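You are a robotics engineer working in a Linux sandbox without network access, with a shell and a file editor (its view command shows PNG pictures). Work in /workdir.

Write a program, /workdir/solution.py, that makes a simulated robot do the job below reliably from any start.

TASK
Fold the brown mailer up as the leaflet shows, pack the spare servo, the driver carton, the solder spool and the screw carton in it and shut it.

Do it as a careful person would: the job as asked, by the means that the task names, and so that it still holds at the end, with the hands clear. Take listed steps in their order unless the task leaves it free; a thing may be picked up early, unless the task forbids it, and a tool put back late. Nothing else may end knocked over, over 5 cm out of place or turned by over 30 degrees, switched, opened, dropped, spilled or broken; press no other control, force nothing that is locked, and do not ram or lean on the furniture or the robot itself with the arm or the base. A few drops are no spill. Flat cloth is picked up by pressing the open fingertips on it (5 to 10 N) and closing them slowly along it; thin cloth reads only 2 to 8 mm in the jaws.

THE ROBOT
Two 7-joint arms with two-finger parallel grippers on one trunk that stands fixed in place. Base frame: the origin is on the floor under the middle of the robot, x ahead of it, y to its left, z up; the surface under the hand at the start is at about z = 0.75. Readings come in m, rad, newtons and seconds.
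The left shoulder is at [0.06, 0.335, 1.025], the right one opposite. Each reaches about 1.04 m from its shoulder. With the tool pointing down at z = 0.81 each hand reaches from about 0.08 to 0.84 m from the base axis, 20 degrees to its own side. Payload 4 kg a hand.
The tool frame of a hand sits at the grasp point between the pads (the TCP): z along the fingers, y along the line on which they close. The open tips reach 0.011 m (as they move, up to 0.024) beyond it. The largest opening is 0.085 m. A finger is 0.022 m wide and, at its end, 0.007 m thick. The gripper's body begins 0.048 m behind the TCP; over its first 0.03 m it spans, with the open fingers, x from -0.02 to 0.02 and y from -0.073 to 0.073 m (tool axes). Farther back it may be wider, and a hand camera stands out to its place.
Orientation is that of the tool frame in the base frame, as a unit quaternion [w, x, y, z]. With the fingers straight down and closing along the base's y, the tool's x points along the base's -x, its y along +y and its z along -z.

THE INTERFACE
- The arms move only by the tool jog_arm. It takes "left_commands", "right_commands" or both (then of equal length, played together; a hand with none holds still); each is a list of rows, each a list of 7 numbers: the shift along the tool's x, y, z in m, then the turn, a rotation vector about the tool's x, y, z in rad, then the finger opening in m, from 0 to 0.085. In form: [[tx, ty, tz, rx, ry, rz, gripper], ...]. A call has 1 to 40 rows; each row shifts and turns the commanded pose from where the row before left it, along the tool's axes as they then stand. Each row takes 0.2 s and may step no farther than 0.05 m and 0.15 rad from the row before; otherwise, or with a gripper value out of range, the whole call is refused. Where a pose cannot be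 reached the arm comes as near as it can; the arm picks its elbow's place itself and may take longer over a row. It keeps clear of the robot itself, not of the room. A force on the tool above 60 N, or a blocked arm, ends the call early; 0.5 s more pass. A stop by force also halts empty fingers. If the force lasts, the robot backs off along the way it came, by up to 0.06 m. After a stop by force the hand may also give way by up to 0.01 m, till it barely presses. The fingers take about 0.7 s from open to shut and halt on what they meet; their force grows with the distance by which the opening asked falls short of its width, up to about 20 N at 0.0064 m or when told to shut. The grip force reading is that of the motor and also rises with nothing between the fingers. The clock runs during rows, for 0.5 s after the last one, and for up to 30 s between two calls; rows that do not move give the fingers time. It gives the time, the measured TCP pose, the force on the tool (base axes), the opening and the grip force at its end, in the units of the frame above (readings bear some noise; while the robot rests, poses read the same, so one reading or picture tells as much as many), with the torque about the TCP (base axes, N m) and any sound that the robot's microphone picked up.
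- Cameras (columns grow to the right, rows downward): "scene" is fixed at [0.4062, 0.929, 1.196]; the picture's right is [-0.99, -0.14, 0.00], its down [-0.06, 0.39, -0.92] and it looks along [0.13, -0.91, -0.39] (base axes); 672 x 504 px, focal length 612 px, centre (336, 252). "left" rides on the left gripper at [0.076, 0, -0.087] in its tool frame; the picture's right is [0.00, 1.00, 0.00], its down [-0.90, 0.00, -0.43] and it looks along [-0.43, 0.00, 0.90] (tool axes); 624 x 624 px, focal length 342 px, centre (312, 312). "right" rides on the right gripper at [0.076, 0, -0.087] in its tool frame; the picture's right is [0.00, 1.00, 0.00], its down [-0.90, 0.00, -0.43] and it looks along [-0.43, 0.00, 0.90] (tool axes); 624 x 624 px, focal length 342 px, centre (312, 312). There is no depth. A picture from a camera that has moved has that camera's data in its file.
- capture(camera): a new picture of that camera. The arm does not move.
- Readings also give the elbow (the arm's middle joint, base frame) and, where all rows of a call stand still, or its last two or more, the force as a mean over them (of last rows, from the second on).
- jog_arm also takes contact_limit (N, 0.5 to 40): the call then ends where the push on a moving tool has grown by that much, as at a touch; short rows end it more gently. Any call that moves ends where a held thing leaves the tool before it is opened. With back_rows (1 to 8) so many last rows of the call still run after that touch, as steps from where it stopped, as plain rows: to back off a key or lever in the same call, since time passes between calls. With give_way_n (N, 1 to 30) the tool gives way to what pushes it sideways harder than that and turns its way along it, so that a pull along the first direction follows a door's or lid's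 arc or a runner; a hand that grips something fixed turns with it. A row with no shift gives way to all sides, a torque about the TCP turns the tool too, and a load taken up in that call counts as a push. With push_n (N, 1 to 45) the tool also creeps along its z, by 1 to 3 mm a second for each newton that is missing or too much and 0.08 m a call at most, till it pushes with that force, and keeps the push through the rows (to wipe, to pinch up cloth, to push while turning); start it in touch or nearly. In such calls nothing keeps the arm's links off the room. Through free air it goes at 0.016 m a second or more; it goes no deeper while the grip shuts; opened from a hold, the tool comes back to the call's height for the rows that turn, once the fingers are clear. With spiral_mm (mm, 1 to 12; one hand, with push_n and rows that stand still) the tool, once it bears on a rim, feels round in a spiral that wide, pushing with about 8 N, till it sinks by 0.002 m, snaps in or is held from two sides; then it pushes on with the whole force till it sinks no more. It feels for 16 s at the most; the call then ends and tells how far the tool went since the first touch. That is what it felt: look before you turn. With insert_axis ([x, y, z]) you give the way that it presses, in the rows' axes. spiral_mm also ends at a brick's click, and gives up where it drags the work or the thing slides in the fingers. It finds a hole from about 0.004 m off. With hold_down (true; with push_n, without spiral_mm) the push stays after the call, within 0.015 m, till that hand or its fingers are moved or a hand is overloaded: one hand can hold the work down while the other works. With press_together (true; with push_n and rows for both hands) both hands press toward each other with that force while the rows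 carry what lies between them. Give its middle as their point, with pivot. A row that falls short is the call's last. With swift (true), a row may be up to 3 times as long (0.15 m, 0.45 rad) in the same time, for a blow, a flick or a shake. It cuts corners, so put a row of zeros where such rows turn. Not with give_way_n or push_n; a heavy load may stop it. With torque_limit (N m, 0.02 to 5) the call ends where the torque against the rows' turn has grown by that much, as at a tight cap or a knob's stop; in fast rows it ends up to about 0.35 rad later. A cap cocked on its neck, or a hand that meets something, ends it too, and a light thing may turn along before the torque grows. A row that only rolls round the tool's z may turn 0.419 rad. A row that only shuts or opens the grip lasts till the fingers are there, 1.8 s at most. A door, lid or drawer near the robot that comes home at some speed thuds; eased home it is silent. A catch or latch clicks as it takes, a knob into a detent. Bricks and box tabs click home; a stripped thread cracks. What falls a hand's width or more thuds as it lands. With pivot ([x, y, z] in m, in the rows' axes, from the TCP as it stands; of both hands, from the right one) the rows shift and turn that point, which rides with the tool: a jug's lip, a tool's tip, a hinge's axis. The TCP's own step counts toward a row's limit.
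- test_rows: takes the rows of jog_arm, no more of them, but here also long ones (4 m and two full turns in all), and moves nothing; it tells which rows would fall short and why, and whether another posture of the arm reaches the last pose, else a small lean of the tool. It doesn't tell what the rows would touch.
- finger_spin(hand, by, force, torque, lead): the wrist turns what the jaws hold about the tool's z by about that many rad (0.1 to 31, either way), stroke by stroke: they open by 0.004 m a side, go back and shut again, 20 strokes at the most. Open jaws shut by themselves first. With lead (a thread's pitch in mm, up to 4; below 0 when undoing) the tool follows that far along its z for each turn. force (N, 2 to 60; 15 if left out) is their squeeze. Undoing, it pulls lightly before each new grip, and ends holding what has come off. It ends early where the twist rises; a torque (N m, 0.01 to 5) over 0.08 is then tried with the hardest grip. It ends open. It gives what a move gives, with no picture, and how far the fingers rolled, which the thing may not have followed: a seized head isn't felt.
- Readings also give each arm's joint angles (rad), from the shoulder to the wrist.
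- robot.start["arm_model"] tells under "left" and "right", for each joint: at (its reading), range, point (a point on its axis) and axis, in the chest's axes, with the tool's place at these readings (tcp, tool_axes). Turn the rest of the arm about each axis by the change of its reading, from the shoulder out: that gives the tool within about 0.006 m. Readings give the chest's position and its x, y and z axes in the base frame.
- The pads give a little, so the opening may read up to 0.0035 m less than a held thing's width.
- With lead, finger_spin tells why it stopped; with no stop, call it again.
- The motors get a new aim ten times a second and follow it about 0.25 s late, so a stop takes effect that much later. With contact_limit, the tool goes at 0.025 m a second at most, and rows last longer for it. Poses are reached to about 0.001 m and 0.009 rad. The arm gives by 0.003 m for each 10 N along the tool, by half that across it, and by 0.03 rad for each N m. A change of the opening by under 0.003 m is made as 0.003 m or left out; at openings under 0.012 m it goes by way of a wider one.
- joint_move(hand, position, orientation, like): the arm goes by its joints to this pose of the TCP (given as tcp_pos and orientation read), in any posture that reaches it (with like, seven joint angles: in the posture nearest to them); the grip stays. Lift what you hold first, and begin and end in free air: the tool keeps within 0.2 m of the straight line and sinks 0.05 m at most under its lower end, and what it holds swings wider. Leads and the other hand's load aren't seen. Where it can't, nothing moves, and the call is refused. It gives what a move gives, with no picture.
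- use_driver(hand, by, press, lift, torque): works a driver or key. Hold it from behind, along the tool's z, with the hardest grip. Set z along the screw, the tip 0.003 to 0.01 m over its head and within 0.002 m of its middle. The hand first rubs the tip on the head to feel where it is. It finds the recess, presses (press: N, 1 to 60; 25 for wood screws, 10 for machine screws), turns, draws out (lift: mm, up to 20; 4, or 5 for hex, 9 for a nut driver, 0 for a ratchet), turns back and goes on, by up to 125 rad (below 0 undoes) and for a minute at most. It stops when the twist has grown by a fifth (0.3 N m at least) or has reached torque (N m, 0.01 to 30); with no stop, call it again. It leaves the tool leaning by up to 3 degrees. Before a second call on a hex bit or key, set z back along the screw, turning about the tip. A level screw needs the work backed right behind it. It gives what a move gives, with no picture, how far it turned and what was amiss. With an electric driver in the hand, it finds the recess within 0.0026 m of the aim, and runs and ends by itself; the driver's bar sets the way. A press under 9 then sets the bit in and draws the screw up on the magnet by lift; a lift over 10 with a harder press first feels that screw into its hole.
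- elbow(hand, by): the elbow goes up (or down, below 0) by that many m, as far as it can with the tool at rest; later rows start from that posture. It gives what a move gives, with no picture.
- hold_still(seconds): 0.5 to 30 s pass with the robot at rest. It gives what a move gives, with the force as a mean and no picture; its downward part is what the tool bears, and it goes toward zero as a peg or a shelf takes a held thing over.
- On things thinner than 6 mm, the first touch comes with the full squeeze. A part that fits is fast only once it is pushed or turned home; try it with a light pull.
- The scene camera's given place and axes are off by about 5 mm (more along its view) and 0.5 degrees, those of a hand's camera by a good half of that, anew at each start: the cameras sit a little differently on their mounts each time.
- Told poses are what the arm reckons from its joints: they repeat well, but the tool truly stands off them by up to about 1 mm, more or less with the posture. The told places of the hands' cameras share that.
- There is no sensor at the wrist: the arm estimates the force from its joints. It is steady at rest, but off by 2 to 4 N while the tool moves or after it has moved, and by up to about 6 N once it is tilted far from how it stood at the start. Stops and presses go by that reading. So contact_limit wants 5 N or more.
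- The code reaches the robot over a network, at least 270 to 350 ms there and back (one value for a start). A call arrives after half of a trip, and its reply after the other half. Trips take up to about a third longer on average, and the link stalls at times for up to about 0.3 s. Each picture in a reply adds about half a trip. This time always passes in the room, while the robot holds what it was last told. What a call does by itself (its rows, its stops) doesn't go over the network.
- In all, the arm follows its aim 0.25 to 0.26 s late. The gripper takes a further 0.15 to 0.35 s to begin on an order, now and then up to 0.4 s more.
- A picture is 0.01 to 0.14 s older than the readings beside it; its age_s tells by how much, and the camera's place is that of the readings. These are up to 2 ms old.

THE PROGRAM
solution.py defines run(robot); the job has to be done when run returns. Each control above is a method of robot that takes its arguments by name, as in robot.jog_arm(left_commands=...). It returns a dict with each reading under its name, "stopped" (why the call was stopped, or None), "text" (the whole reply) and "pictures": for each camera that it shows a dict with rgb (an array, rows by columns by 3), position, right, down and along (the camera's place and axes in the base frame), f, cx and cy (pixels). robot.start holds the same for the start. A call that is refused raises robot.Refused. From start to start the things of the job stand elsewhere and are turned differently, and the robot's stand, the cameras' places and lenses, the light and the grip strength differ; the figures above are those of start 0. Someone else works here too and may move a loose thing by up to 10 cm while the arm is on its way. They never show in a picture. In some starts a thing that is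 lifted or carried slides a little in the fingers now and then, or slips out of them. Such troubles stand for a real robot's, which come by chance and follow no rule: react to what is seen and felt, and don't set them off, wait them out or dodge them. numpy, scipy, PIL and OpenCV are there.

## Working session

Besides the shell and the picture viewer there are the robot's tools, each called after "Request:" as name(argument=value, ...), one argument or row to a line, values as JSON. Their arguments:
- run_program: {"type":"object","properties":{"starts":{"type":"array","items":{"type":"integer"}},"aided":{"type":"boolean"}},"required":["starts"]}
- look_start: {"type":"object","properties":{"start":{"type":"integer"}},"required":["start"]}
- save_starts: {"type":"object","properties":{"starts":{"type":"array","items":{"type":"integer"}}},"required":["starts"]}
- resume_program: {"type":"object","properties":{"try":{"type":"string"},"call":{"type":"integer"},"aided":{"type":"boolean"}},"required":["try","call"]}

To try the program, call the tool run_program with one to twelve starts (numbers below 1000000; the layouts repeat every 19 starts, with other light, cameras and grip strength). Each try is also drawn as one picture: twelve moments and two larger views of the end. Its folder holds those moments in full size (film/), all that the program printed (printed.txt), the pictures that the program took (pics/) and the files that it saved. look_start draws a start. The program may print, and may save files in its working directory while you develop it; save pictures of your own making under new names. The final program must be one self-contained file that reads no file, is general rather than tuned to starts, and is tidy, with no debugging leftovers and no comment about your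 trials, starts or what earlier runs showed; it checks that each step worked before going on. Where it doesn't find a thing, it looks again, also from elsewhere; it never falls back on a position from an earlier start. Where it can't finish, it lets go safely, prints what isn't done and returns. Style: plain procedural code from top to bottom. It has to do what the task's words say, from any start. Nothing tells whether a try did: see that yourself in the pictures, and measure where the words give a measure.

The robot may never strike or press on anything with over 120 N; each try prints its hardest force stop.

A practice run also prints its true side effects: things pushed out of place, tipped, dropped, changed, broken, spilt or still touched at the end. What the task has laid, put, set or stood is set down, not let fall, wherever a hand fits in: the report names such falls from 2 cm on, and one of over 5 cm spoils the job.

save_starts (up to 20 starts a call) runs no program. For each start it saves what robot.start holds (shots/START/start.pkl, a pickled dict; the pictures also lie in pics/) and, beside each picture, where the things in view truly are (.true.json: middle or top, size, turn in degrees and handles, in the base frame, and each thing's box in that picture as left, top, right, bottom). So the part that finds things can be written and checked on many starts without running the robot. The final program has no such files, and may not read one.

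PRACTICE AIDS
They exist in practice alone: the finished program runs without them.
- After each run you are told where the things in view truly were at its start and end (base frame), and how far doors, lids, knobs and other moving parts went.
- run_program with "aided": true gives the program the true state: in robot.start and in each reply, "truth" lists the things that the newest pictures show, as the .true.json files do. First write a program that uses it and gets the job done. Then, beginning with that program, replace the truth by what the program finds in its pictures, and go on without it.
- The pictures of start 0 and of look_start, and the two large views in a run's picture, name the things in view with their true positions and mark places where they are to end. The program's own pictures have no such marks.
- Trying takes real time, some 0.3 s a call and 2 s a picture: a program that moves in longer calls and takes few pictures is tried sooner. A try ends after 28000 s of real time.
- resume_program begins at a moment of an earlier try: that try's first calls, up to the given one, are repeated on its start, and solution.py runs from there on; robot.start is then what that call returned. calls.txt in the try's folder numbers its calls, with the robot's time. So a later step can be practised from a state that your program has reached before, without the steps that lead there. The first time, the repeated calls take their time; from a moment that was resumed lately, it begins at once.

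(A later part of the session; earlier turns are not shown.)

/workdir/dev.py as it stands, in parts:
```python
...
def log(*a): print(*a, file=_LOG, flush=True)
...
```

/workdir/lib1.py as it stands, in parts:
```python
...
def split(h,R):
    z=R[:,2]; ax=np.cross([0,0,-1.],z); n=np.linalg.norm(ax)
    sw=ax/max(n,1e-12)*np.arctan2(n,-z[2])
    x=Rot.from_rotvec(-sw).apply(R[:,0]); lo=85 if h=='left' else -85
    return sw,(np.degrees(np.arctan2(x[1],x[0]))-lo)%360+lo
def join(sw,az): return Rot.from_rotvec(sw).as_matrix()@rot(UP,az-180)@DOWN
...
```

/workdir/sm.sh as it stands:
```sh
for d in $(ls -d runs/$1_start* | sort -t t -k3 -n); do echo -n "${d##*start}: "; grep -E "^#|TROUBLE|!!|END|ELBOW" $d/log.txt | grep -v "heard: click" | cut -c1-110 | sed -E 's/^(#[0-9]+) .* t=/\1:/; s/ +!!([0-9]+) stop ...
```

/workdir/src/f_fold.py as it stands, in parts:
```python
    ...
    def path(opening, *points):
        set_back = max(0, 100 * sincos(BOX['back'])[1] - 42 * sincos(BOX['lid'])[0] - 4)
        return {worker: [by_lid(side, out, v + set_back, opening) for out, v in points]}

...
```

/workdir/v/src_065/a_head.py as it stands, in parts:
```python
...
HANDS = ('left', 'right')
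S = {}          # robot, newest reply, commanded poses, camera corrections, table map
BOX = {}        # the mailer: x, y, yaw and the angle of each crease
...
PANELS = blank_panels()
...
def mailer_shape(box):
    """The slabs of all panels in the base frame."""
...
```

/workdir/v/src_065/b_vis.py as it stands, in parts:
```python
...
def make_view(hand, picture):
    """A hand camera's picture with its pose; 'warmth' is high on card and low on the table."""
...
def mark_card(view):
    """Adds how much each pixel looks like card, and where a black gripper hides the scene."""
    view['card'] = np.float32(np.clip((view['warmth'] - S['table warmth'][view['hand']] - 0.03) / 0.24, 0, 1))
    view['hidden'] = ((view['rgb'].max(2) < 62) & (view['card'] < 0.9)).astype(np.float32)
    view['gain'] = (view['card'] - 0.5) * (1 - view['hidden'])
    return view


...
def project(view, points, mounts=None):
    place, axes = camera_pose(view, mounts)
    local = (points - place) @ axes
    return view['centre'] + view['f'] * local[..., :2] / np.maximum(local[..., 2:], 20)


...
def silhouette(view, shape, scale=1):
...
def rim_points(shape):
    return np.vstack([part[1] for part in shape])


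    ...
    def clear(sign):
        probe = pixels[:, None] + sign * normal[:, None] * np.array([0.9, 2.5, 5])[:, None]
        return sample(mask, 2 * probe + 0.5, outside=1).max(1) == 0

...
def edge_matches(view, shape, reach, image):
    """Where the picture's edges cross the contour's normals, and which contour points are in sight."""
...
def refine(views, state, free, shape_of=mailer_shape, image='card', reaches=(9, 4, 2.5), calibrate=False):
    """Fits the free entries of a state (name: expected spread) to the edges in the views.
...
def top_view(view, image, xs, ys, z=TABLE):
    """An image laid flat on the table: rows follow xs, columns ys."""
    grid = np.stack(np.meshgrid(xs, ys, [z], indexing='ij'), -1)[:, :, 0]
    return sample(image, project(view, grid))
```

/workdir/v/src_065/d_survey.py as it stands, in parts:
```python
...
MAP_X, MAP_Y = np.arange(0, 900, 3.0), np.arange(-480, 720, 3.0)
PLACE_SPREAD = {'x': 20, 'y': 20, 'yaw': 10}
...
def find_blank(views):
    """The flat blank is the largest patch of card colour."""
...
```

```bash
cd /workdir && sh sm.sh 069 260; cat src/b_vis.py src/d_survey.py
```

```text
5: #0:0 #1:71 #2:93 #3:161 Lr #4:292 #5:338 #6:393 Ll TROUBLE 201 a side wall does not lock in its slots #6:583 Ll TROUBLE 265 a side wall does not lock in its slots #6:786 Ll TROUBLE 329 a side wall does not lock in its slots #6:987 Ll TROUBLE 394 a side wall do

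11: #0:0 #1:61 #2:83 #3:151 Lr Lr #4:278 #5:328 #6:380 #7:452 #8:551 #9:618 #10:657 #11:696 #12:730 #13:772 END t= 828.9  [] 

19: #0:0 #1:56    !!41 right hand out of reach, approached as far as the arm can: row 6 (row 6: joint 4 at its end (1 is at t #2:103 #3:171 Lr #4:304 #5:355 #6:410 Ll #7:480 #8:577 #9:644 #10:687 #11:728 #12:766 Lr #13:866 Ll END t= 925.0  [] 

20: #0:0 TROUBLE 75 the flat mailer was not found #0:155 TROUBLE 151 the flat mailer was not found #0:310 TROUBLE 227 the flat mailer was not found #0:466 TROUBLE 303 the flat mailer was not found 

22: #0:0 #1:58 #2:80 #3:145 Lr Lr #4:269 #5:315 #6:366 #7:430 #8:520 #9:585 #10:622 #11:654 #12:689 #13:727 TROUBLE 353 the lid is not shut with its flap inside #13:794 END t= 875.5  [] 

24: #0:0 #1:53 #2:73    !!54 stopped in row 4 (left hand): the force on the tool passed its limit at 60 N (the readings are from af TROUBLE 54 a move was stopped: stopped in row 4 (left hand): the force on the tool passed  #2:112 #3:180 Lr #4:303 #5:352 #6:406 #7:

26: #0:0 #1:56 #2:78 #3:142 Lr #4:265 #5:315 #6:366 #7:431 #8:522 #9:586 #10:628 #11:667 #12:700 #13:733 END t= 786.3  [] 

28: #0:0 #1:61 #2:85 #3:151 Lr Lr #4:278 #5:330 #6:383 Ll #7:451 #8:546 #9:613 #10:654 #11:691 #12:727 #13:770 TROUBLE 356 the lid is not shut with its flap inside #13:841 END t= 924.3  [] 


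# ---------------------------------------------------------------- seeing

def make_view(hand, picture):
    """A hand camera's picture with its pose; 'warmth' is high on card and low on the table."""
    rgb = cv2.GaussianBlur(picture['rgb'].astype(np.float32), (0, 0), 0.7)
    return {'hand': hand, 'rgb': rgb, 'warmth': np.log(rgb[..., 0] + 4) - np.log(rgb[..., 2] + 4),
            'place': 1000 * np.array(picture['position']),
            'axes': np.column_stack([picture['right'], picture['down'], picture['along']]),
            'zoom': max(1, 330 / (1000 * picture['position'][2] - TABLE)),
            'f': picture['f'], 'centre': np.array([picture['cx'], picture['cy']]) - 0.5}


def mark_card(view):
    """Adds how much each pixel looks like card, and where a black gripper hides the scene."""
    view['card'] = np.float32(np.clip((view['warmth'] - S['table warmth'][view['hand']] - 0.03) / 0.24, 0, 1))
    view['hidden'] = ((view['rgb'].max(2) < 62) & (view['card'] < 0.9)).astype(np.float32)
    view['gain'] = (view['card'] - 0.5) * (1 - view['hidden'])
    return view


def camera_pose(view, mounts=None):
    mount = (mounts or S['mounts'])[view['hand']]
    return (view['place'] + view['axes'] @ mount[:3],
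            view['axes'] @ Rotation.from_rotvec(mount[3:], degrees=True).as_matrix())


def project(view, points, mounts=None):
    place, axes = camera_pose(view, mounts)
    local = (points - place) @ axes
    return view['centre'] + view['f'] * local[..., :2] / np.maximum(local[..., 2:], 20)


def sample(image, pixels, outside=0):
    flat = pixels.reshape(-1, pixels.shape[-2], 2).astype(np.float32)
    values = cv2.remap(image, flat, None, cv2.INTER_LINEAR, borderValue=(outside,) * 3)
    return values.reshape(pixels.shape[:-1] + image.shape[2:])


def silhouette(view, shape, scale=1):
    mask = np.zeros([scale * n for n in view['warmth'].shape], np.uint8)
    for corners, _, _ in shape:
        pixels = np.int32(np.round(((project(view, corners) + 0.5) * scale - 0.5) * 8))
        low, high = np.split(pixels, 2)
        sides = np.stack([low, np.roll(low, 1, 0), np.roll(high, 1, 0), high], 1)
        for face in (low, high, *sides):
            cv2.fillPoly(mask, [face], 1, shift=3)
    return mask


def agreement(views, box):
    """The card-coloured pixels in the mailer's silhouette, less the others."""
    shape = mailer_shape(box)
    return sum(view['gain'][silhouette(view, shape) > 0].sum() for view in views)


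def rim_points(shape):
    return np.vstack([part[1] for part in shape])


def contour(view, shape):
    """The rim points that lie on the silhouette: their indices, pixels and outward normals."""
    pixels = project(view, rim_points(shape))
    way = project(view, np.vstack([part[2] for part in shape])) - pixels
    normal = way[:, ::-1] * (1, -1) / (np.linalg.norm(way, axis=1, keepdims=True) + 1e-9)
    mask = silhouette(view, shape, 2)

    def clear(sign):
        probe = pixels[:, None] + sign * normal[:, None] * np.array([0.9, 2.5, 5])[:, None]
        return sample(mask, 2 * probe + 0.5, outside=1).max(1) == 0

    ahead, behind = clear(1), clear(-1)
    index = np.flatnonzero(ahead != behind)
    return index, pixels[index], normal[index] * np.where(ahead[index], 1, -1)[:, None]


def edge_matches(view, shape, reach, image):
    """Where the picture's edges cross the contour's normals, and which contour points are in sight."""
    index, pixels, normal = contour(view, shape)
    if len(index) == 0:
        return index, pixels, normal, index
    normal = normal * view['zoom']
    steps = np.arange(-reach - 2.5, reach + 2.6, 0.5)
    probe = pixels[:, None] + normal[:, None] * steps[:, None]
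    across = normal[:, None, ::-1] * (1.2, -1.2)
    profile = sum(sample(view[image], probe + k * across) for k in (-1, 0, 1)) / 3
    kernel = np.array([1, 1, 1, 1, 1, 0, -1, -1, -1, -1, -1]) / 5
    fall = np.lib.stride_tricks.sliding_window_view(profile, 11, 1) @ kernel
    best = np.clip(fall.argmax(1), 1, fall.shape[1] - 2)
    a, b, c = (fall[np.arange(len(best)), best + k] for k in (-1, 0, 1))
    offset = steps[best + 5] + 0.25 * np.clip((a - c) / np.minimum(a - 2 * b + c, -1e-6), -2, 2)
    target = pixels + normal * offset[:, None]
    beside = target[:, None] + normal[:, None] * np.array([-3, 3])[:, None]
    in_sight = sample(view['hidden'], beside, outside=1).max(1) < 0.5
    found = in_sight & (b > 0.4) & (b >= np.maximum(a, c))
    return index[found], target[found], normal[found] / view['zoom'] ** 2, index[in_sight]


def refine(views, state, free, shape_of=mailer_shape, image='card', reaches=(9, 4, 2.5), calibrate=False):
    """Fits the free entries of a state (name: expected spread) to the edges in the views.

    With calibrate, the cameras' mounts are fitted too. Returns the share of the contour that fits.
    """
    names = list(free)
    prior = np.r_[[state[n] for n in names], np.zeros(12 * calibrate)]
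    spread = np.r_[[free[n] for n in names], [3, 3, 3, 0.4, 0.4, 0.4] * 2 * calibrate]
    x = np.r_[prior[:len(names)], *[S['mounts'][h] for h in HANDS if calibrate]]

    def unpack(x):
        mounts = dict(zip(HANDS, x[-12:].reshape(2, 6))) if calibrate else S['mounts']
        return {**state, **dict(zip(names, x))}, mounts

    def misfit(x):
        trial, mounts = unpack(x)
        points = rim_points(shape_of(trial))
        return np.concatenate([((project(view, points[i], mounts) - target) * normal).sum(1)
                               for view, (i, target, normal, _) in zip(views, matches)]
                              + [2 * (x - prior) / spread])

    for reach in reaches:
        shape = shape_of(state)
        matches = [edge_matches(view, shape, reach, image) for view in views]
        x = least_squares(misfit, x, loss='cauchy', f_scale=reach / 3, x_scale=spread, max_nfev=12).x
        fitted, S['mounts'] = unpack(x)
        state.update(fitted)
    return (np.abs(misfit(x)[:-len(x)]) < 1.5).sum() / max(30, sum(len(m[3]) for m in matches))


def search(views, box, span, turn, pitch=6):
    """Moves the mailer to where, within a span and a turn, its contour parts card from table best."""
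    shape = mailer_shape(box)
    origin = box_frame(box)[0]
    steps = np.arange(-span, span + 1, pitch)
    shifts = np.stack(np.meshgrid(steps, steps, [0]), -1).reshape(-1, 1, 3)
    turns = np.arange(-turn, turn + 1, 3)
    score = np.zeros((len(turns), len(shifts)))
    for view in views:
        index, _, normal = contour(view, shape)
        every = max(1, len(index) // 80)
        points, normal = rim_points(shape)[index[::every]], normal[::every]
        place, axes = camera_pose(view)
        outward = 7 * normal @ axes[:, :2].T
        for k, angle in enumerate(turns if len(index) else ()):
            for sign in (-1, 1):
                moved = (points + sign * outward - origin) @ rot(UP, angle).T + origin + shifts
                score[k] -= sign * sample(view['gain'], project(view, moved)).sum(1)
    k, n = np.unravel_index(score.argmax(), score.shape)
    box.update(x=box['x'] + shifts[n, 0, 0], y=box['y'] + shifts[n, 0, 1], yaw=wrap(box['yaw'] + turns[k]))


def top_view(view, image, xs, ys, z=TABLE):
    """An image laid flat on the table: rows follow xs, columns ys."""
    grid = np.stack(np.meshgrid(xs, ys, [z], indexing='ij'), -1)[:, :, 0]
    return sample(image, project(view, grid))


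# ---------------------------------------------------------------- finding the mailer and the free room

LOOKOUTS = {'left': (380, 250, 1200), 'right': (380, -130, 1200)}
POSTURES = {'left': [-0.66, 0.26, -1.22, 1.23, 0.25, 1.81, 2.65], 'right': [0.98, 0.17, 0.55, 1.19, -0.09, 1.8, 2.69]}
MAP_X, MAP_Y = np.arange(0, 900, 3.0), np.arange(-480, 720, 3.0)
PLACE_SPREAD = {'x': 20, 'y': 20, 'yaw': 10}


def take_view(hand):
    return make_view(hand, S['robot'].capture(camera=hand)['pictures'][hand])


def middle_of_blank():
    origin, axes = box_frame()
    return origin + axes @ (0, 45, 0)


def overhead():
    """Poses from which both cameras see all of the mailer."""
    x, y, _ = middle_of_blank()
    x, y = np.clip(x, 340, 470), np.clip(y, 60, 220)
    return {'left': [table_pose(x, y + 160, 240, 85)], 'right': [table_pose(x, y - 140, 240, 85)]}


def fit_mailer(views, creases):
    """Fits the mailer's place and the given creases (name: least and greatest angle) to the views."""
    refine(views, BOX, PLACE_SPREAD, reaches=(6, 3))
    for name, (low, high) in creases.items():
        now = np.clip(BOX[name], low, high)
        angles = np.r_[np.arange(now, low - 1, -4), np.arange(now + 4, high + 1, 4)]
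        score = np.array([agreement(views, {**BOX, name: angle}) for angle in angles])
        BOX[name] = angles[np.argmax(score - 2 * np.abs(angles - now))]
    return refine(views, BOX, {**PLACE_SPREAD, **dict.fromkeys(creases, 10)})


def look(creases=None, hands=HANDS):
    """Finds the mailer anew from where the hands are. Tells whether it lay where it was thought to."""
    before = dict(BOX)
    for attempt in range(3):
        views = [mark_card(take_view(hand)) for hand in hands]
        fits = []
        for span, turn in ((0, 0), (36, 15), (132, 60 * (attempt + 1))):
            BOX.update(before)
            if span:
                search(views, BOX, span, turn)
            fits.append((fit_mailer(views, {**LOOSE, **(creases or {})}), dict(BOX)))
            if fits[-1][0] > 0.75:
                break
        quality, best = max(fits, key=lambda fit: fit[0])
        if quality > 0.5:
            BOX.update(best)
            return np.hypot(BOX['x'] - before['x'], BOX['y'] - before['y']) + abs(wrap(BOX['yaw'] - before['yaw'])) < 8
        BOX.update(before)
        move({hand: [raised(hand, 200 + 40 * attempt)] for hand in hands}, settle=1)
    raise Trouble('the mailer cannot be made out')


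def find_blank(views):
    """The flat blank is the largest patch of card colour."""
    card = sum(top_view(view, view['card'], MAP_X, MAP_Y) for view in views) > 0.6
    card = cv2.morphologyEx(np.uint8(card), cv2.MORPH_OPEN, np.ones((7, 7)))
    count, _, stats, centres = cv2.connectedComponentsWithStats(card)
    if count < 2:
        return False
    column, row = centres[1 + stats[1:, cv2.CC_STAT_AREA].argmax()].astype(int)
    BOX.update(x=MAP_X[row], y=MAP_Y[column], yaw=0)
    search(views, BOX, 84, 180)
    return refine(views, BOX, PLACE_SPREAD, reaches=(12, 6, 4)) > 0.25


def views_all_round():
    """Pictures of the blank with each wrist turned three ways; they tell how the cameras sit."""
    x, y, _ = middle_of_blank()
    x, views = np.clip(x, 380, 460), []
    for hand, other, side, y in (('left', 'right', 1, np.clip(y, 120, 300)), ('right', 'left', -1, np.clip(y, 0, 110))):
        move({other: [table_pose(380, y - side * 320, 380, 85)]})
        for turn, height in ((0, 235), (90, 270), (180, 235)):
            move({hand: [table_pose(x, y, height, 85, 180 + side * turn)]}, settle=1)
            views.append(mark_card(take_view(hand)))
        move({hand: [table_pose(380, y + side * 260, 380, 85)]})
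    return views


def steepness(view):
    light = cv2.GaussianBlur(np.log(view['rgb'] + 8), (0, 0), 1)
    return np.hypot(cv2.Sobel(light, -1, 1, 0), cv2.Sobel(light, -1, 0, 1)).max(2) / 8


def near_edge(views, blank):
    """The table's near edge is the last long line across the map before the blank's middle."""
    line, seen = 0, 0
    for view in views:
        counts = ~blank & (np.abs(MAP_Y - 60) < 420) & (top_view(view, view['rgb'], MAP_X, MAP_Y).max(2) > 0)
        line += np.where(counts, np.minimum(top_view(view, steepness(view), MAP_X, MAP_Y), 0.025), 0).sum(1)
        seen += counts.sum(1)
    rows = np.flatnonzero((line > 0.018 * seen) & (seen > 40) & (MAP_X < BOX['x']))
    if len(rows) == 0:
        raise Trouble('the edge of the table was not found')
    return MAP_X[rows[-1]] - 6


def map_table(views):
    """Notes the table's near edge and how far each spot is from anything that stands on the table."""
    blank = np.zeros((len(MAP_X), len(MAP_Y)), np.uint8)
    for corners, _, _ in mailer_shape(BOX):
        cv2.fillPoly(blank, [np.int32(np.round((corners[:len(corners) // 2, 1::-1] - (MAP_Y[0], MAP_X[0])) / 3))], 1)
    blank = cv2.dilate(blank, cv2.getStructuringElement(cv2.MORPH_ELLIPSE, (9, 9))) > 0
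    S['edge'] = near_edge(views[:2], blank)
    on_table = (MAP_X > S['edge'] + 12)[:, None]
    free, teal = blank | ~on_table, np.zeros_like(blank)
    for view in views:
        tint = view['warmth'] - S['table warmth'][view['hand']]
        plain = (steepness(view) < 0.02) & (tint > -0.08) & (tint < 0.12) & (view['hidden'] == 0)
        bare = np.uint8((top_view(view, np.float32(plain), MAP_X, MAP_Y) > 0.9) & on_table)
        _, parts = cv2.connectedComponents(cv2.morphologyEx(bare, cv2.MORPH_OPEN, np.ones((3, 3))), connectivity=4)
        free |= np.isin(parts, parts[blank & (parts > 0)])
        teal |= (top_view(view, np.float32((tint < -0.4) & (view['hidden'] == 0)), MAP_X, MAP_Y) > 0.9) & on_table
    _, things, stats, _ = cv2.connectedComponentsWithStats(np.uint8(~free | (teal & blank)))
    taken = (things > 0) & (stats[things, cv2.CC_STAT_AREA] > 60)
    for shoulder in SHOULDERS.values():
        taken |= np.hypot(MAP_X[:, None] - shoulder[0], MAP_Y - shoulder[1]) < 70
    inside, outside = (cv2.distanceTransform(np.uint8(m), cv2.DIST_L2, 5) for m in (taken, ~taken))
    S['room'] = 3 * (outside - inside)


def room(points):
    """The distance from table points to the nearest thing that is in the way."""
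    rows = np.clip(((points[..., 0] - MAP_X[0]) / 3 + 0.5).astype(int), 0, len(MAP_X) - 1)
    columns = np.clip(((points[..., 1] - MAP_Y[0]) / 3 + 0.5).astype(int), 0, len(MAP_Y) - 1)
    return S['room'][rows, columns]


def survey():
    for hand in HANDS:
        take_reply(S['robot'].joint_move(hand=hand, position=[c / 1000 for c in LOOKOUTS[hand]],
                                         orientation=[0, 0, 1, 0], like=POSTURES[hand]))
    S['aim'] = {hand: (*measured(hand), 85) for hand in HANDS}
    for ahead in (0, 50, -40):
        move({hand: [(np.add(LOOKOUTS[hand], (ahead, 0, 0)), DOWN, 85)] for hand in HANDS}, settle=1)
        S['mounts'] = {hand: np.zeros(6) for hand in HANDS}
        views = [take_view(hand) for hand in HANDS]
        S['table warmth'] = {view['hand']: np.percentile(top_view(view, view['warmth'], MAP_X[100:205], MAP_Y[110:290]), 35)
                             for view in views}
        if not find_blank([mark_card(view) for view in views]):
            continue
        views += views_all_round()
        if refine(views, BOX, PLACE_SPREAD, reaches=(12, 5, 2.5, 2.5), calibrate=True) > 0.8:
            return map_table(views)
    raise Trouble('the flat mailer was not found')
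```

```bash
cd /workdir && head -c 3500 runs/069_start20/log.txt; ls runs/069_start20 runs/069_start20/pics | head -70
```

```text
#0 find the flat mailer call 0 t=0
TROUBLE 75 <run_path>.Trouble: the flat mailer was not found
 peek trouble err 1.1,-0.4,0.7 |  l:[-175.5  -59.8  379.3] F[-0.3 -1.4 -0.6] g85.3 r:[357.  169.7 381.3] F[ 1.2  0.8 -0.7] g85.3
#0 find the flat mailer call 76 t=155
TROUBLE 151 <run_path>.Trouble: the flat mailer was not found
 peek trouble err 1.0,-0.4,0.6 |  l:[-174.9  -60.4  378.4] F[ 0.1 -1.3  0.1] g85.3 r:[358.2 170.  380.6] F[ 0.1  1.1 -2.7] g85.3
#0 find the flat mailer call 152 t=310
TROUBLE 227 <run_path>.Trouble: the flat mailer was not found
 peek trouble err 0.9,-0.3,0.7 |  l:[-173.8  -59.1  379.5] F[ 0.5 -0.4  0.5] g85.3 r:[358.7 169.1 381.3] F[ 1.1  0.8 -1.7] g85.3
#0 find the flat mailer call 228 t=466
TROUBLE 303 <run_path>.Trouble: the flat mailer was not found
 peek trouble err 1.0,-0.2,0.6 |  l:[-176.1  -60.4  379.3] F[-0.1  0.3 -0.3] g85.3 r:[357.5 170.6 381.1] F[ 0.1  0.7 -2.7] g85.3
FAIL 304 enough
runs/069_start20:
calls.txt
film
film.png
log.txt
pics
printed.txt
solution.py
state0.txt

runs/069_start20/pics:
000_left.json
000_left.png
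000_right.json
000_right.png
000_scene.json
000_scene.png
005_left.json
005_left.png
006_right.json
006_right.png
010_left.json
010_left.png
013_left.json
013_left.png
015_left.json
015_left.png
022_right.json
022_right.png
026_right.json
026_right.png
030_right.json
030_right.png
038_left.json
038_left.png
039_right.json
039_right.png
043_left.json
043_left.png
045_left.json
045_left.png
048_left.json
048_left.png
054_right.json
054_right.png
058_right.json
058_right.png
062_right.json
062_right.png
069_left.json
069_left.png
070_right.json
070_right.png
075_left.json
075_left.png
077_left.json
077_left.png
080_left.json
080_left.png
086_right.json
086_right.png
090_right.json
090_right.png
093_right.json
093_right.png
098_scene.json
098_scene.png
102_left.json
102_left.png
103_right.json
```

```bash
cd /workdir && cat > v/sv.py <<'E'
import sys,json,glob,numpy as np,cv2
exec(''.join(open(f).read() for f in sorted(glob.glob('/workdir/src/[a-x]_*.py'))))
from PIL import Image
def load(p):
    j=json.load(open(p[:-4]+'.json')); j['rgb']=np.array(Image.open(p).convert('RGB'))
    return j
def survey_views(d):
    ps=[p for p in sorted(glob.glob(d+'/pics/*.png')) if 'scene' not in p and '/000_' not in p][:8]
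    return [make_view('left' if 'left' in p else 'right',load(p)) for p in ps],ps
E
cat runs/069_start20/pics/005_left.json; python3 - <<'E'
import cv2,numpy as np,glob
ps=[p for p in sorted(glob.glob('/workdir/runs/069_start20/pics/*.png')) if 'scene' not in p and '/000_' not in p][:8]
im=[cv2.resize(cv2.imread(p),(400,400)) for p in ps]
cv2.imwrite('/workdir/v/a.png',np.vstack([np.hstack(im[:4]),np.hstack(im[4:])]))
E
```

```text
{"position": [0.3042, 0.2492, 1.2874], "right": [-0.0036, 1.0, -0.002], "down": [0.9049, 0.0041, 0.4256], "along": [0.4256, -0.0002, -0.9049], "f": 342.0, "cx": 312.0, "cy": 312.0, "age_s": 0.039}
```

View /workdir/v/a.png

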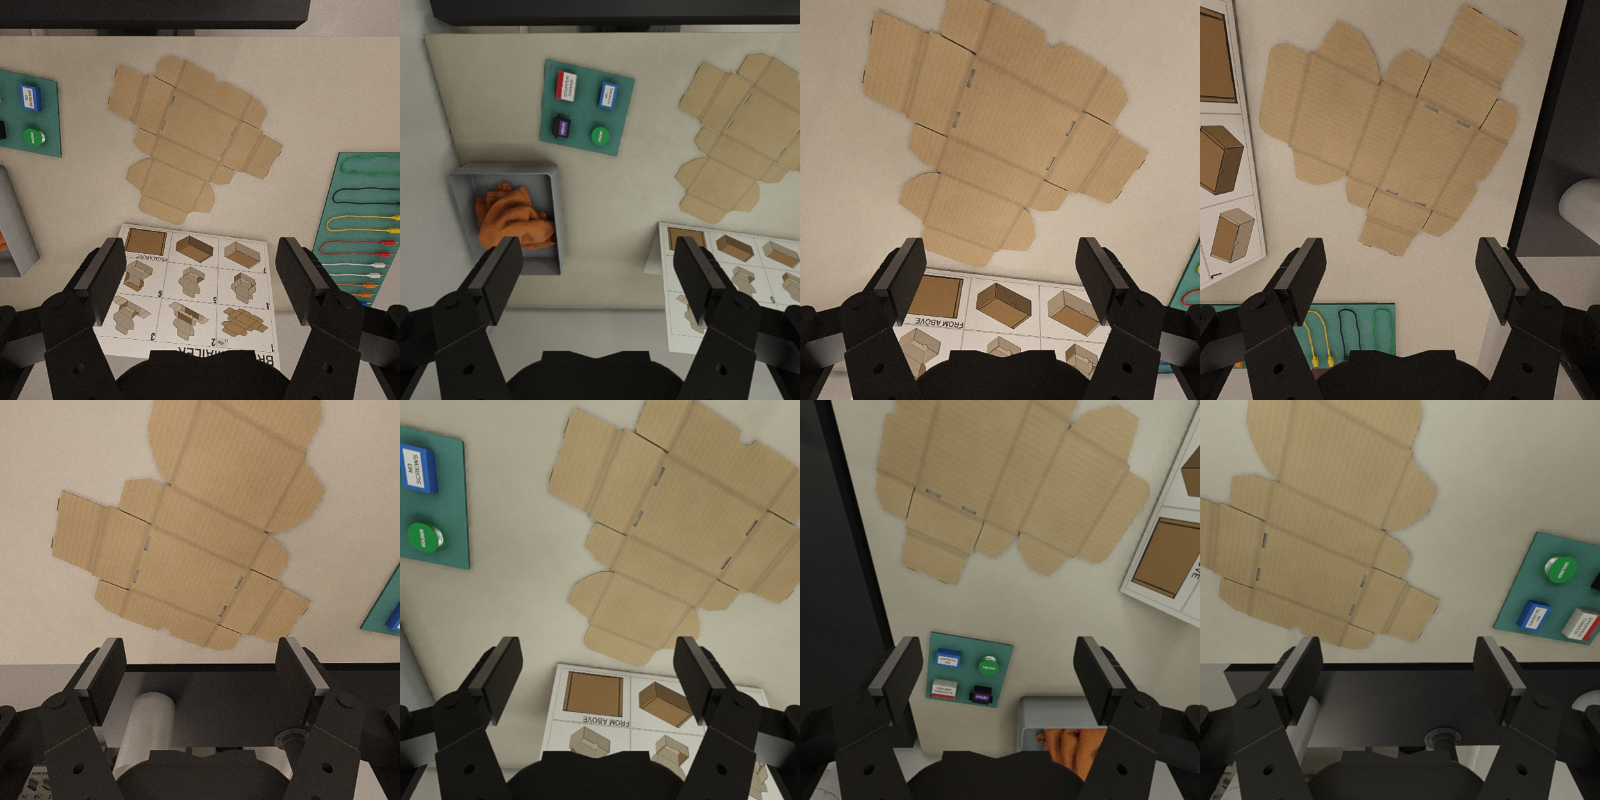

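```bash
cd /workdir && cat > v/t1.py <<'E'
exec(open('/workdir/v/sv.py').read())
import os
seen={}
for d in sorted(glob.glob('/workdir/runs/06[0-9]_start*')):
    s=int(d.split('start')[1])
    if os.path.exists(d+'/log.txt') and open(d+'/log.txt').read(3)=='#0 ': seen[s]=d
for s,d in sorted(seen.items()):
    views,ps=survey_views(d)
    if len(views)<8: continue
    S.clear(); BOX.clear(); BOX.update(dict.fromkeys(PANELS,0))
    S['mounts']={h:np.zeros(6) for h in HANDS}
    S['table warmth'] = {view['hand']: np.percentile(top_view(view, view['warmth'], MAP_X[100:205], MAP_Y[110:290]), 35) for view in views[:2]}
    ok=find_blank([mark_card(v) for v in views[:2]])
    [mark_card(v) for v in views]
    q=refine(views, BOX, PLACE_SPREAD, reaches=(12, 5, 2.5, 2.5), calibrate=True)
    out=[]
    for v in views:
        m=silhouette(v,mailer_shape(BOX)); ins=cv2.erode(m,np.ones((9,9)))>0; ring=(cv2.dilate(m,np.ones((25,25)))>0)&~(cv2.dilate(m,np.ones((9,9)))>0)
        ok2=v['rgb'].max(2)>70
        out.append((np.median(v['warmth'][ins&ok2]),np.median(v['warmth'][ring&ok2])))
    out=np.array(out)
    print(s,'q %.2f'%q,'tw',np.round([S['table warmth'][h] for h in HANDS],2),'card L',out[[0,2,3,4],0].round(2),'tab L',out[[0,2,3,4],1].round(2),'card R',out[[1,5,6,7],0].round(2),'tab R',out[[1,5,6,7],1].round(2))
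E
python3 v/t1.py
```

```text
1 q 0.95 tw [0.08 0.11] card L [0.34 0.36 0.35 0.34] tab L [0.06 0.07 0.07 0.06] card R [0.37 0.38 0.38 0.38] tab R [0.1 0.1 0.1 0.1]
5 q 0.95 tw [0.22 0.11] card L [0.48 0.5  0.49 0.48] tab L [0.2  0.21 0.2  0.21] card R [0.38 0.39 0.38 0.38] tab R [0.11 0.11 0.11 0.11]
7 q 0.89 tw [0.14 0.09] card L [0.45 0.45 0.44 0.42] tab L [0.14 0.14 0.13 0.13] card R [0.39 0.38 0.38 0.38] tab R [0.09 0.1  0.09 0.1 ]
8 q 0.96 tw [0.19 0.12] card L [0.45 0.48 0.47 0.45] tab L [0.16 0.17 0.16 0.17] card R [0.39 0.4  0.39 0.39] tab R [0.11 0.12 0.12 0.12]
9 q 0.95 tw [0.11 0.16] card L [0.37 0.37 0.36 0.35] tab L [0.1  0.1  0.1  0.09] card R [0.42 0.41 0.4  0.41] tab R [0.16 0.16 0.16 0.16]
10 q 0.93 tw [0.14 0.21] card L [0.45 0.46 0.46 0.45] tab L [0.16 0.16 0.14 0.16] card R [0.49 0.48 0.48 0.47] tab R [0.21 0.22 0.21 0.22]
11 q 0.89 tw [0.14 0.13] card L [0.42 0.41 0.4  0.39] tab L [0.12 0.13 0.12 0.12] card R [0.4  0.39 0.39 0.38] tab R [0.12 0.14 0.13 0.14]
12 q 0.93 tw [0.21 0.17] card L [0.47 0.48 0.47 0.47] tab L [0.19 0.2  0.19 0.2 ] card R [0.44 0.44 0.43 0.44] tab R [0.16 0.17 0.16 0.17]
13 q 0.94 tw [0.16 0.19] card L [0.48 0.48 0.48 0.47] tab L [0.15 0.15 0.15 0.15] card R [0.5  0.49 0.48 0.48] tab R [0.19 0.2  0.19 0.19]
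15 q 0.94 tw [0.21 0.18] card L [0.45 0.46 0.45 0.44] tab L [0.18 0.19 0.18 0.19] card R [0.43 0.44 0.43 0.43] tab R [0.17 0.18 0.17 0.18]
16 q 0.95 tw [0.18 0.13] card L [0.45 0.46 0.45 0.45] tab L [0.17 0.18 0.18 0.18] card R [0.4  0.39 0.38 0.38] tab R [0.13 0.13 0.13 0.13]
17 q 0.92 tw [0.09 0.15] card L [0.35 0.36 0.35 0.34] tab L [0.08 0.08 0.08 0.08] card R [0.42 0.42 0.41 0.41] tab R [0.15 0.16 0.15 0.16]
18 q 0.96 tw [0.17 0.16] card L [0.45 0.46 0.46 0.45] tab L [0.15 0.16 0.15 0.15] card R [0.44 0.45 0.44 0.45] tab R [0.16 0.15 0.15 0.15]
19 q 0.92 tw [0.17 0.21] card L [0.44 0.44 0.43 0.42] tab L [0.13 0.14 0.13 0.14] card R [0.48 0.49 0.49 0.48] tab R [0.18 0.21 0.19 0.21]
20 q 0.77 tw [0.24 0.15] card L [0.52 0.53 0.53 0.52] tab L [0.22 0.23 0.23 0.23] card R [0.44 0.45 0.44 0.44] tab R [0.15 0.15 0.15 0.16]
21 q 0.95 tw [0.2 0.2] card L [0.47 0.48 0.47 0.46] tab L [0.17 0.18 0.17 0.17] card R [0.47 0.47 0.47 0.47] tab R [0.17 0.19 0.19 0.18]
22 q 0.94 tw [0.15 0.11] card L [0.41 0.41 0.41 0.4 ] tab L [0.14 0.14 0.13 0.13] card R [0.37 0.36 0.36 0.37] tab R [0.1 0.1 0.1 0.1]
23 q 0.95 tw [0.19 0.17] card L [0.46 0.48 0.47 0.46] tab L [0.16 0.17 0.17 0.16] card R [0.45 0.45 0.45 0.45] tab R [0.17 0.17 0.17 0.17]
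24 q 0.96 tw [0.19 0.1 ] card L [0.45 0.47 0.46 0.45] tab L [0.16 0.18 0.17 0.17] card R [0.37 0.38 0.37 0.37] tab R [0.1 0.1 0.1 0.1]
25 q 0.92 tw [0.19 0.08] card L [0.48 0.49 0.48 0.47] tab L [0.17 0.18 0.17 0.18] card R [0.36 0.35 0.34 0.35] tab R [0.06 0.07 0.06 0.07]
26 q 0.94 tw [0.18 0.17] card L [0.49 0.48 0.46 0.45] tab L [0.19 0.19 0.19 0.18] card R [0.47 0.46 0.46 0.45] tab R [0.18 0.2  0.19 0.2 ]
28 q 0.96 tw [0.13 0.2 ] card L [0.41 0.42 0.41 0.39] tab L [0.11 0.11 0.11 0.11] card R [0.48 0.47 0.47 0.46] tab R [0.18 0.19 0.19 0.19]
31 q 0.95 tw [0.13 0.11] card L [0.43 0.44 0.44 0.43] tab L [0.13 0.13 0.12 0.12] card R [0.41 0.4  0.4  0.4 ] tab R [0.11 0.11 0.11 0.11]
33 q 0.96 tw [0.13 0.18] card L [0.41 0.43 0.42 0.41] tab L [0.12 0.13 0.12 0.12] card R [0.47 0.48 0.47 0.47] tab R [0.19 0.19 0.19 0.19]
```

```bash
cd /workdir && cat > v/t2.py <<'E'
exec(open('/workdir/v/sv.py').read())
d=sys.argv[1]
views,ps=survey_views(d)
BOX.update(dict.fromkeys(PANELS,0))
S['mounts']={h:np.zeros(6) for h in HANDS}
S['table warmth'] = {view['hand']: np.percentile(top_view(view, view['warmth'], MAP_X[100:205], MAP_Y[110:290]), 35) for view in views[:2]}
ok=find_blank([mark_card(v) for v in views[:2]])
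[mark_card(v) for v in views]
q=refine(views, BOX, PLACE_SPREAD, reaches=(12, 5, 2.5, 2.5), calibrate=True)
print(q,S['mounts'],BOX['x'],BOX['y'],BOX['yaw'],[v['f'] for v in views])
ims=[]
for v in views:
    shape=mailer_shape(BOX); i,t,n,seen=edge_matches(v,shape,5,'card'); p=project(v,rim_points(shape)[i]); r=((t-p)*n).sum(1)
    print(v['hand'],len(i),len(seen),'med %.2f'%np.median(r),'sd %.2f'%r.std(),(abs(r)<1.5).mean().round(2))
    im=np.uint8(np.dstack([v['card']*200]*3))
    for a,b in zip(p,t): cv2.line(im,tuple(np.int32(a)),tuple(np.int32(a+(b-a)*10)),(0,0,255),1)
    for a in project(v,rim_points(shape)[np.setdiff1d(seen,i)]): cv2.circle(im,tuple(np.int32(a)),2,(255,0,0),-1)
    ims.append(cv2.resize(im,(480,480)))
cv2.imwrite('/workdir/v/a.png',np.vstack([np.hstack(ims[:4]),np.hstack(ims[4:])]))
E
python3 v/t2.py runs/069_start20; head -3 runs/069_start20/state0.txt | cut -c1-300
```

```text
0.766302146618064 {'left': array([-1.94866296,  0.02238579, -2.97756594,  0.26880515,  0.50721123,
       -0.7997988 ]), 'right': array([ 4.0310925 , -4.30835953,  0.61043419, -0.7301049 , -0.41590364,
       -1.07562002])} 366.22271679145115 245.12205499952205 -113.26648185877454 [342.0, 342.0, 342.0, 342.0, 342.0, 342.0, 342.0, 342.0]
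left 440 455 med -0.25 sd 0.41 1.0
right 269 278 med -0.55 sd 0.52 0.96
left 310 318 med -0.05 sd 0.68 0.96
left 340 354 med -0.04 sd 0.67 0.97
left 270 276 med 0.11 sd 0.64 0.96
right 232 280 med 0.26 sd 2.32 0.36
right 231 239 med -0.63 sd 1.04 0.75
right 212 256 med -1.72 sd 2.81 0.23
eJxrYJl6lwECaqf0sObk5xenTqmdUlw7RaOHJSkRyPFm6GFNK8rPKwGxgELJ2SAGc05mClggLSexAMTgBKtRSE0smuL1HwjaQIIcIOVoYqz5pSWpyALMJfkFyPKZeXko8izlmXnpCH4GpzcjmOaG0rxQmh9KC0JpYQhd6s3QPkUPANksXfw=
```

View /workdir/v/a.png

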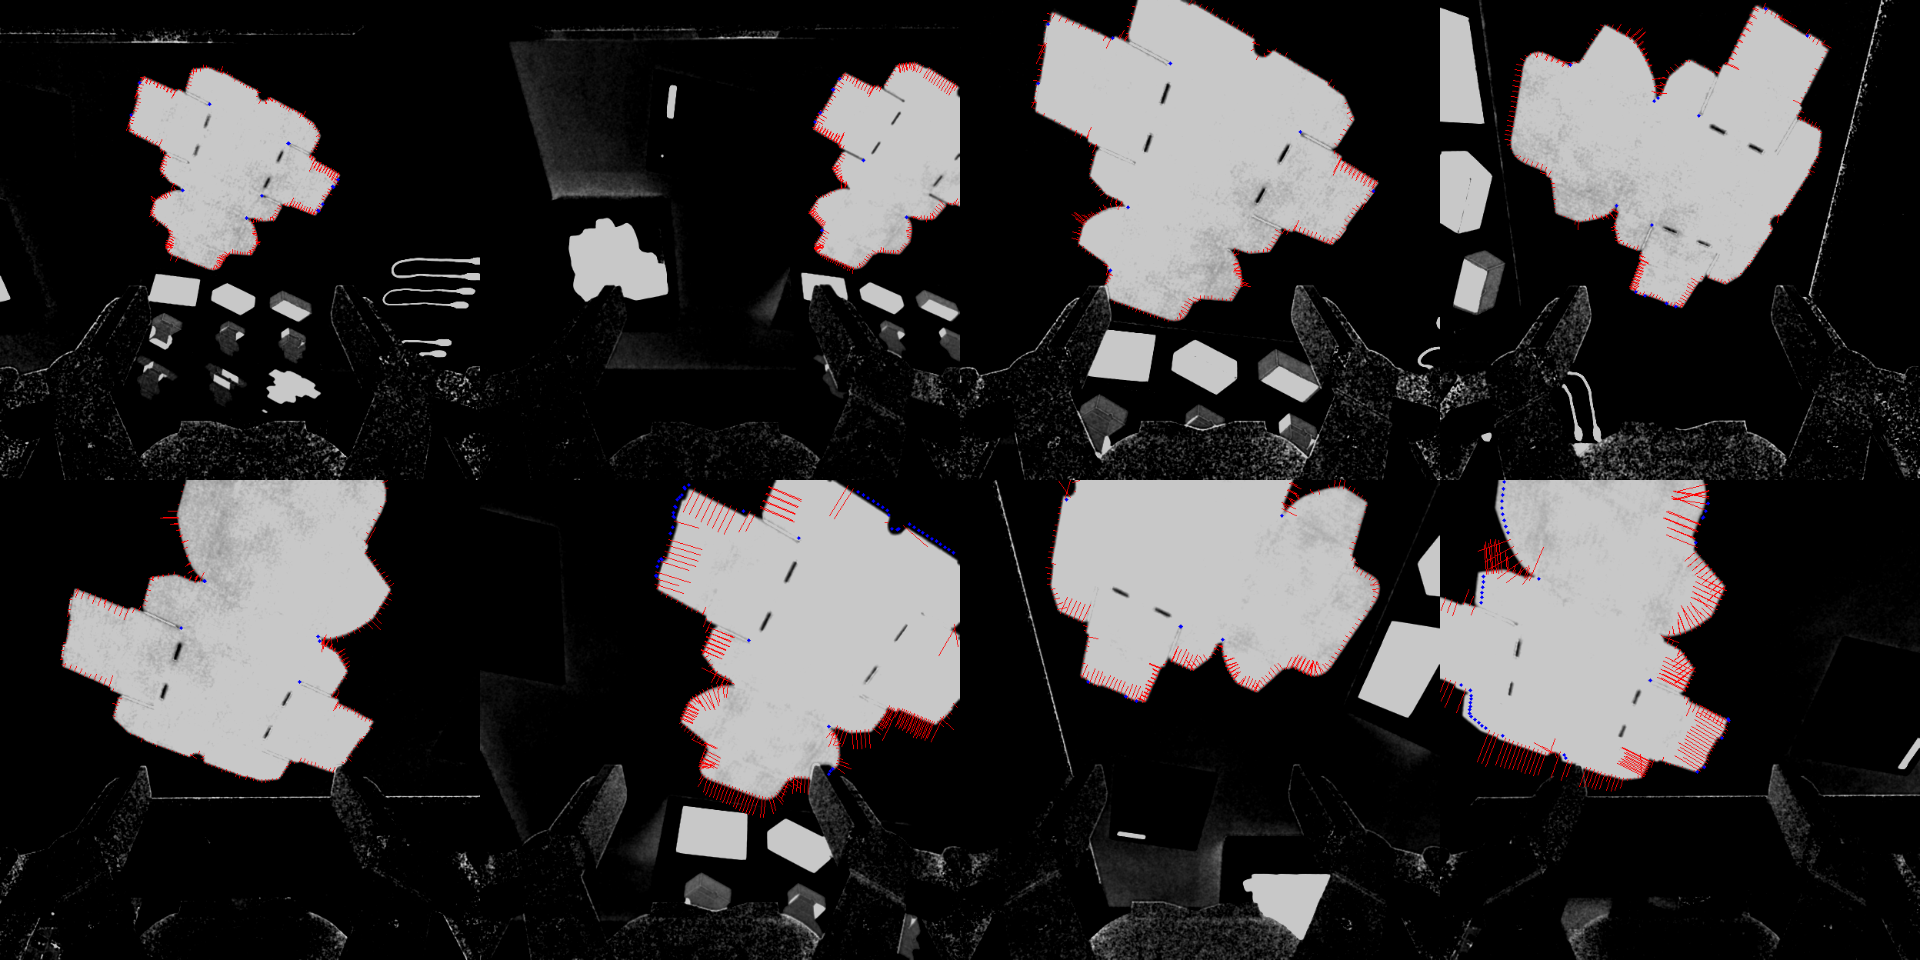

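```bash
cd /workdir && cat > v/t3.py <<'E'
exec(open('/workdir/v/sv.py').read())
import os,time
seen={}
for d in sorted(glob.glob('/workdir/runs/06[0-9]_start*')):
    s=int(d.split('start')[1])
    if os.path.exists(d+'/log.txt') and open(d+'/log.txt').read(3)=='#0 ': seen[s]=d
def one(s):
    d=seen[s]
    views,ps=survey_views(d)
    if len(views)<8: return ''
    o=str(s)
    for reaches in ((12,5,2.5,2.5),(16,12,8,5,2.5,2.5),(20,16,12,8,5,4,2.5,2.5)):
        S.clear(); BOX.clear(); BOX.update(dict.fromkeys(PANELS,0))
        S['mounts']={h:np.zeros(6) for h in HANDS}
        S['table warmth'] = {view['hand']: np.percentile(top_view(view, view['warmth'], MAP_X[100:205], MAP_Y[110:290]), 35) for view in views[:2]}
        ok=find_blank([mark_card(v) for v in views[:2]])
        [mark_card(v) for v in views]; t=time.time()
        q=refine(views, BOX, PLACE_SPREAD, reaches=reaches, calibrate=True)
        o+=' | q%.2f %.1f %.1f %.1f'%(q,BOX['x'],BOX['y'],BOX['yaw'])
    return o+' L'+str(S['mounts']['left'].round(1))+' R'+str(S['mounts']['right'].round(1))+' %.1fs'%(time.time()-t)
from multiprocessing import Pool
print('\n'.join(Pool(4).map(one,sorted(seen))))
E
nproc; OMP_NUM_THREADS=1 python3 v/t3.py
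```

```text
2
1 | q0.95 366.6 244.4 -114.3 | q0.95 366.6 244.4 -114.3 | q0.95 366.6 244.4 -114.3 L[-1.3 -2.5 -1.5 -0.1  0.2  0.1] R[ 0.9  2.  -9.6  0.1  0.2 -0.2] 1.5s
5 | q0.95 389.3 251.3 -91.9 | q0.95 389.3 251.3 -91.9 | q0.95 389.3 251.3 -91.9 L[-0.9  1.2 -2.4 -0.   0.1  0.7] R[ 1.   1.2  1.   0.  -0.   0.5] 1.7s
7 | q0.89 322.2 162.1 -108.7 | q0.89 322.2 162.2 -108.7 | q0.89 322.2 162.1 -108.7 L[ 2.8  1.  -2.9  0.1 -0.5  0.2] R[-0.9  0.8 -6.2  0.3  0.1  0.2] 2.6s
8 | q0.96 404.5 183.0 -50.2 | q0.96 404.5 183.0 -50.2 | q0.96 404.5 183.0 -50.2 L[-3.2  1.3  1.   0.3  0.2 -0.2] R[-2.  -0.3 -2.  -0.3  0.1 -0.3] 1.7s
9 | q0.95 455.6 70.5 4.5 | q0.95 455.6 70.6 4.5 | q0.95 455.6 70.6 4.5 L[ 1.3 -0.  -1.  -0.4  0.1 -0.1] R[ 0.3 -0.2  4.7 -0.1  0.3 -0.2] 1.7s
10 | q0.93 329.6 32.9 -115.0 | q0.93 329.6 32.9 -115.0 | q0.93 329.6 32.9 -115.0 L[-4.2 -0.8  2.3  0.   0.3 -0.5] R[-0.4 -1.  -3.   0.4 -0.3 -0.4] 2.4s
11 | q0.89 367.1 148.3 -123.3 | q0.89 367.1 148.3 -123.3 | q0.89 367.1 148.3 -123.3 L[ 2.4 -0.6 -0.1  0.1  0.1 -0.3] R[ 4.  -1.  -1.6  0.1 -0.3  0.4] 1.7s
12 | q0.93 489.8 139.5 -156.1 | q0.92 489.8 139.5 -156.1 | q0.92 489.8 139.5 -156.1 L[ 0.2  2.5 -4.3 -0.2  0.   0.4] R[-0.9  0.5 -0.9  0.2 -0.2 -0.3] 1.6s
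13 | q0.94 350.4 162.8 28.0 | q0.94 350.4 162.8 28.0 | q0.94 350.4 162.8 28.0 L[-1.  -1.8  1.3  0.   0.1 -0.1] R[ 0.8 -2.6  2.8  0.   0.1 -0.2] 1.6s
15 | q0.94 485.2 121.9 -53.1 | q0.94 485.2 121.9 -53.1 | q0.94 485.2 121.9 -53.1 L[ 0.7  2.7 -0.1 -0.1  0.2  0.2] R[ 1.3  2.1 -2.  -0.4 -0.1  0.1] 1.6s
16 | q0.95 416.9 97.9 -95.6 | q0.95 416.9 97.9 -95.6 | q0.96 416.9 97.9 -95.6 L[-2.5  1.4  3.4  0.   0.4 -0. ] R[-1.9  2.4  1.2  0.1  0.   0.2] 1.8s
17 | q0.92 359.1 183.2 -124.6 | q0.92 359.1 183.2 -124.6 | q0.92 359.1 183.2 -124.6 L[-2.2  4.9 -4.5 -0.2 -0.1  0.1] R[-1.4  4.  -2.3  0.3 -0.1  0.1] 2.0s
18 | q0.96 331.2 221.5 -76.6 | q0.96 331.2 221.5 -76.6 | q0.96 331.2 221.5 -76.6 L[ 2.3 -1.5 -2.1  0.4 -0.2  0.5] R[ 0.1  0.2 -2.   0.3 -0.3  0.1] 2.0s
19 | q0.92 460.5 171.9 61.6 | q0.92 460.5 171.9 61.6 | q0.92 460.5 171.9 61.6 L[-0.4  0.5  0.5 -0.1  0.  -0.3] R[-3.1 -4.9  3.3 -0.1  0.4 -0.5] 1.7s
20 | q0.77 366.2 245.1 -113.3 | q0.77 366.2 245.1 -113.2 | q0.78 366.1 244.7 -112.8 L[-2.1  0.2 -2.9  0.3  0.6 -1.2] R[10.9 -8.4 -2.7 -1.6 -1.  -1.9] 2.2s
21 | q0.95 434.6 206.6 -158.6 | q0.95 434.6 206.6 -158.6 | q0.95 434.6 206.6 -158.6 L[-3.3  2.4  1.9 -0.1  0.1 -0.3] R[ 0.2 -1.3  0.   0.  -0.  -0.4] 1.7s
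22 | q0.94 432.4 142.4 -131.8 | q0.94 432.4 142.4 -131.8 | q0.94 432.4 142.4 -131.8 L[-1.6  1.3 -2.2 -0.  -0.  -0.3] R[ 1.6 -0.4 -7.6  0.2  0.1  0.2] 2.3s
23 | q0.95 403.4 150.0 -27.1 | q0.95 403.4 150.0 -27.1 | q0.95 403.4 150.0 -27.1 L[-2.2 -0.4 -2.8  0.2  0.3 -0.3] R[-0.8 -1.7 -1.2  0.1  0.2  0.1] 1.8s
24 | q0.96 389.0 250.6 -91.1 | q0.96 389.0 250.6 -91.1 | q0.96 389.0 250.6 -91.1 L[-2.2 -1.7 -7.  -0.   0.1 -0.5] R[ 1.1 -3.1 -2.5 -0.5  0.  -0.7] 2.0s
25 | q0.92 438.9 159.0 -168.6 | q0.92 438.9 159.0 -168.6 | q0.92 438.9 159.0 -168.6 L[-1.4 -1.4  5.7 -0.4 -0.   0.4] R[ 0.1  0.2 -3.7  0.1  0.  -0.2] 1.3s
26 | q0.94 320.5 162.2 -108.4 | q0.94 320.5 162.2 -108.4 | q0.94 320.5 162.2 -108.4 L[-2.3 -0.2 -0.3  0.3  0.1 -0.1] R[-3.8  2.1 -4.3  0.1 -0.1 -0.1] 1.6s
28 | q0.96 454.3 71.9 4.5 | q0.96 454.3 71.9 4.5 | q0.96 454.3 71.9 4.5 L[-0.2 -0.4  0.1 -0.   0.2 -0. ] R[-3.2 -5.  -3.5 -0.2 -0.  -0.3] 0.7s
31 | q0.95 490.4 139.4 -156.0 | q0.95 490.4 139.4 -156.0 | q0.95 490.4 139.4 -156.0 L[ 0.7 -2.  -0.3  0.1 -0.2 -0.1] R[ 1.8  0.5 -2.6 -0.1 -0.1  0. ] 2.0s
33 | q0.96 359.2 237.4 -82.5 | q0.95 359.2 237.4 -82.5 | q0.95 359.2 237.4 -82.5 L[-0.3  1.7  1.1  0.1  0.2 -0.3] R[ 2.6 -1.  -0.   0.1 -0.4 -0.5] 0.7s
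```

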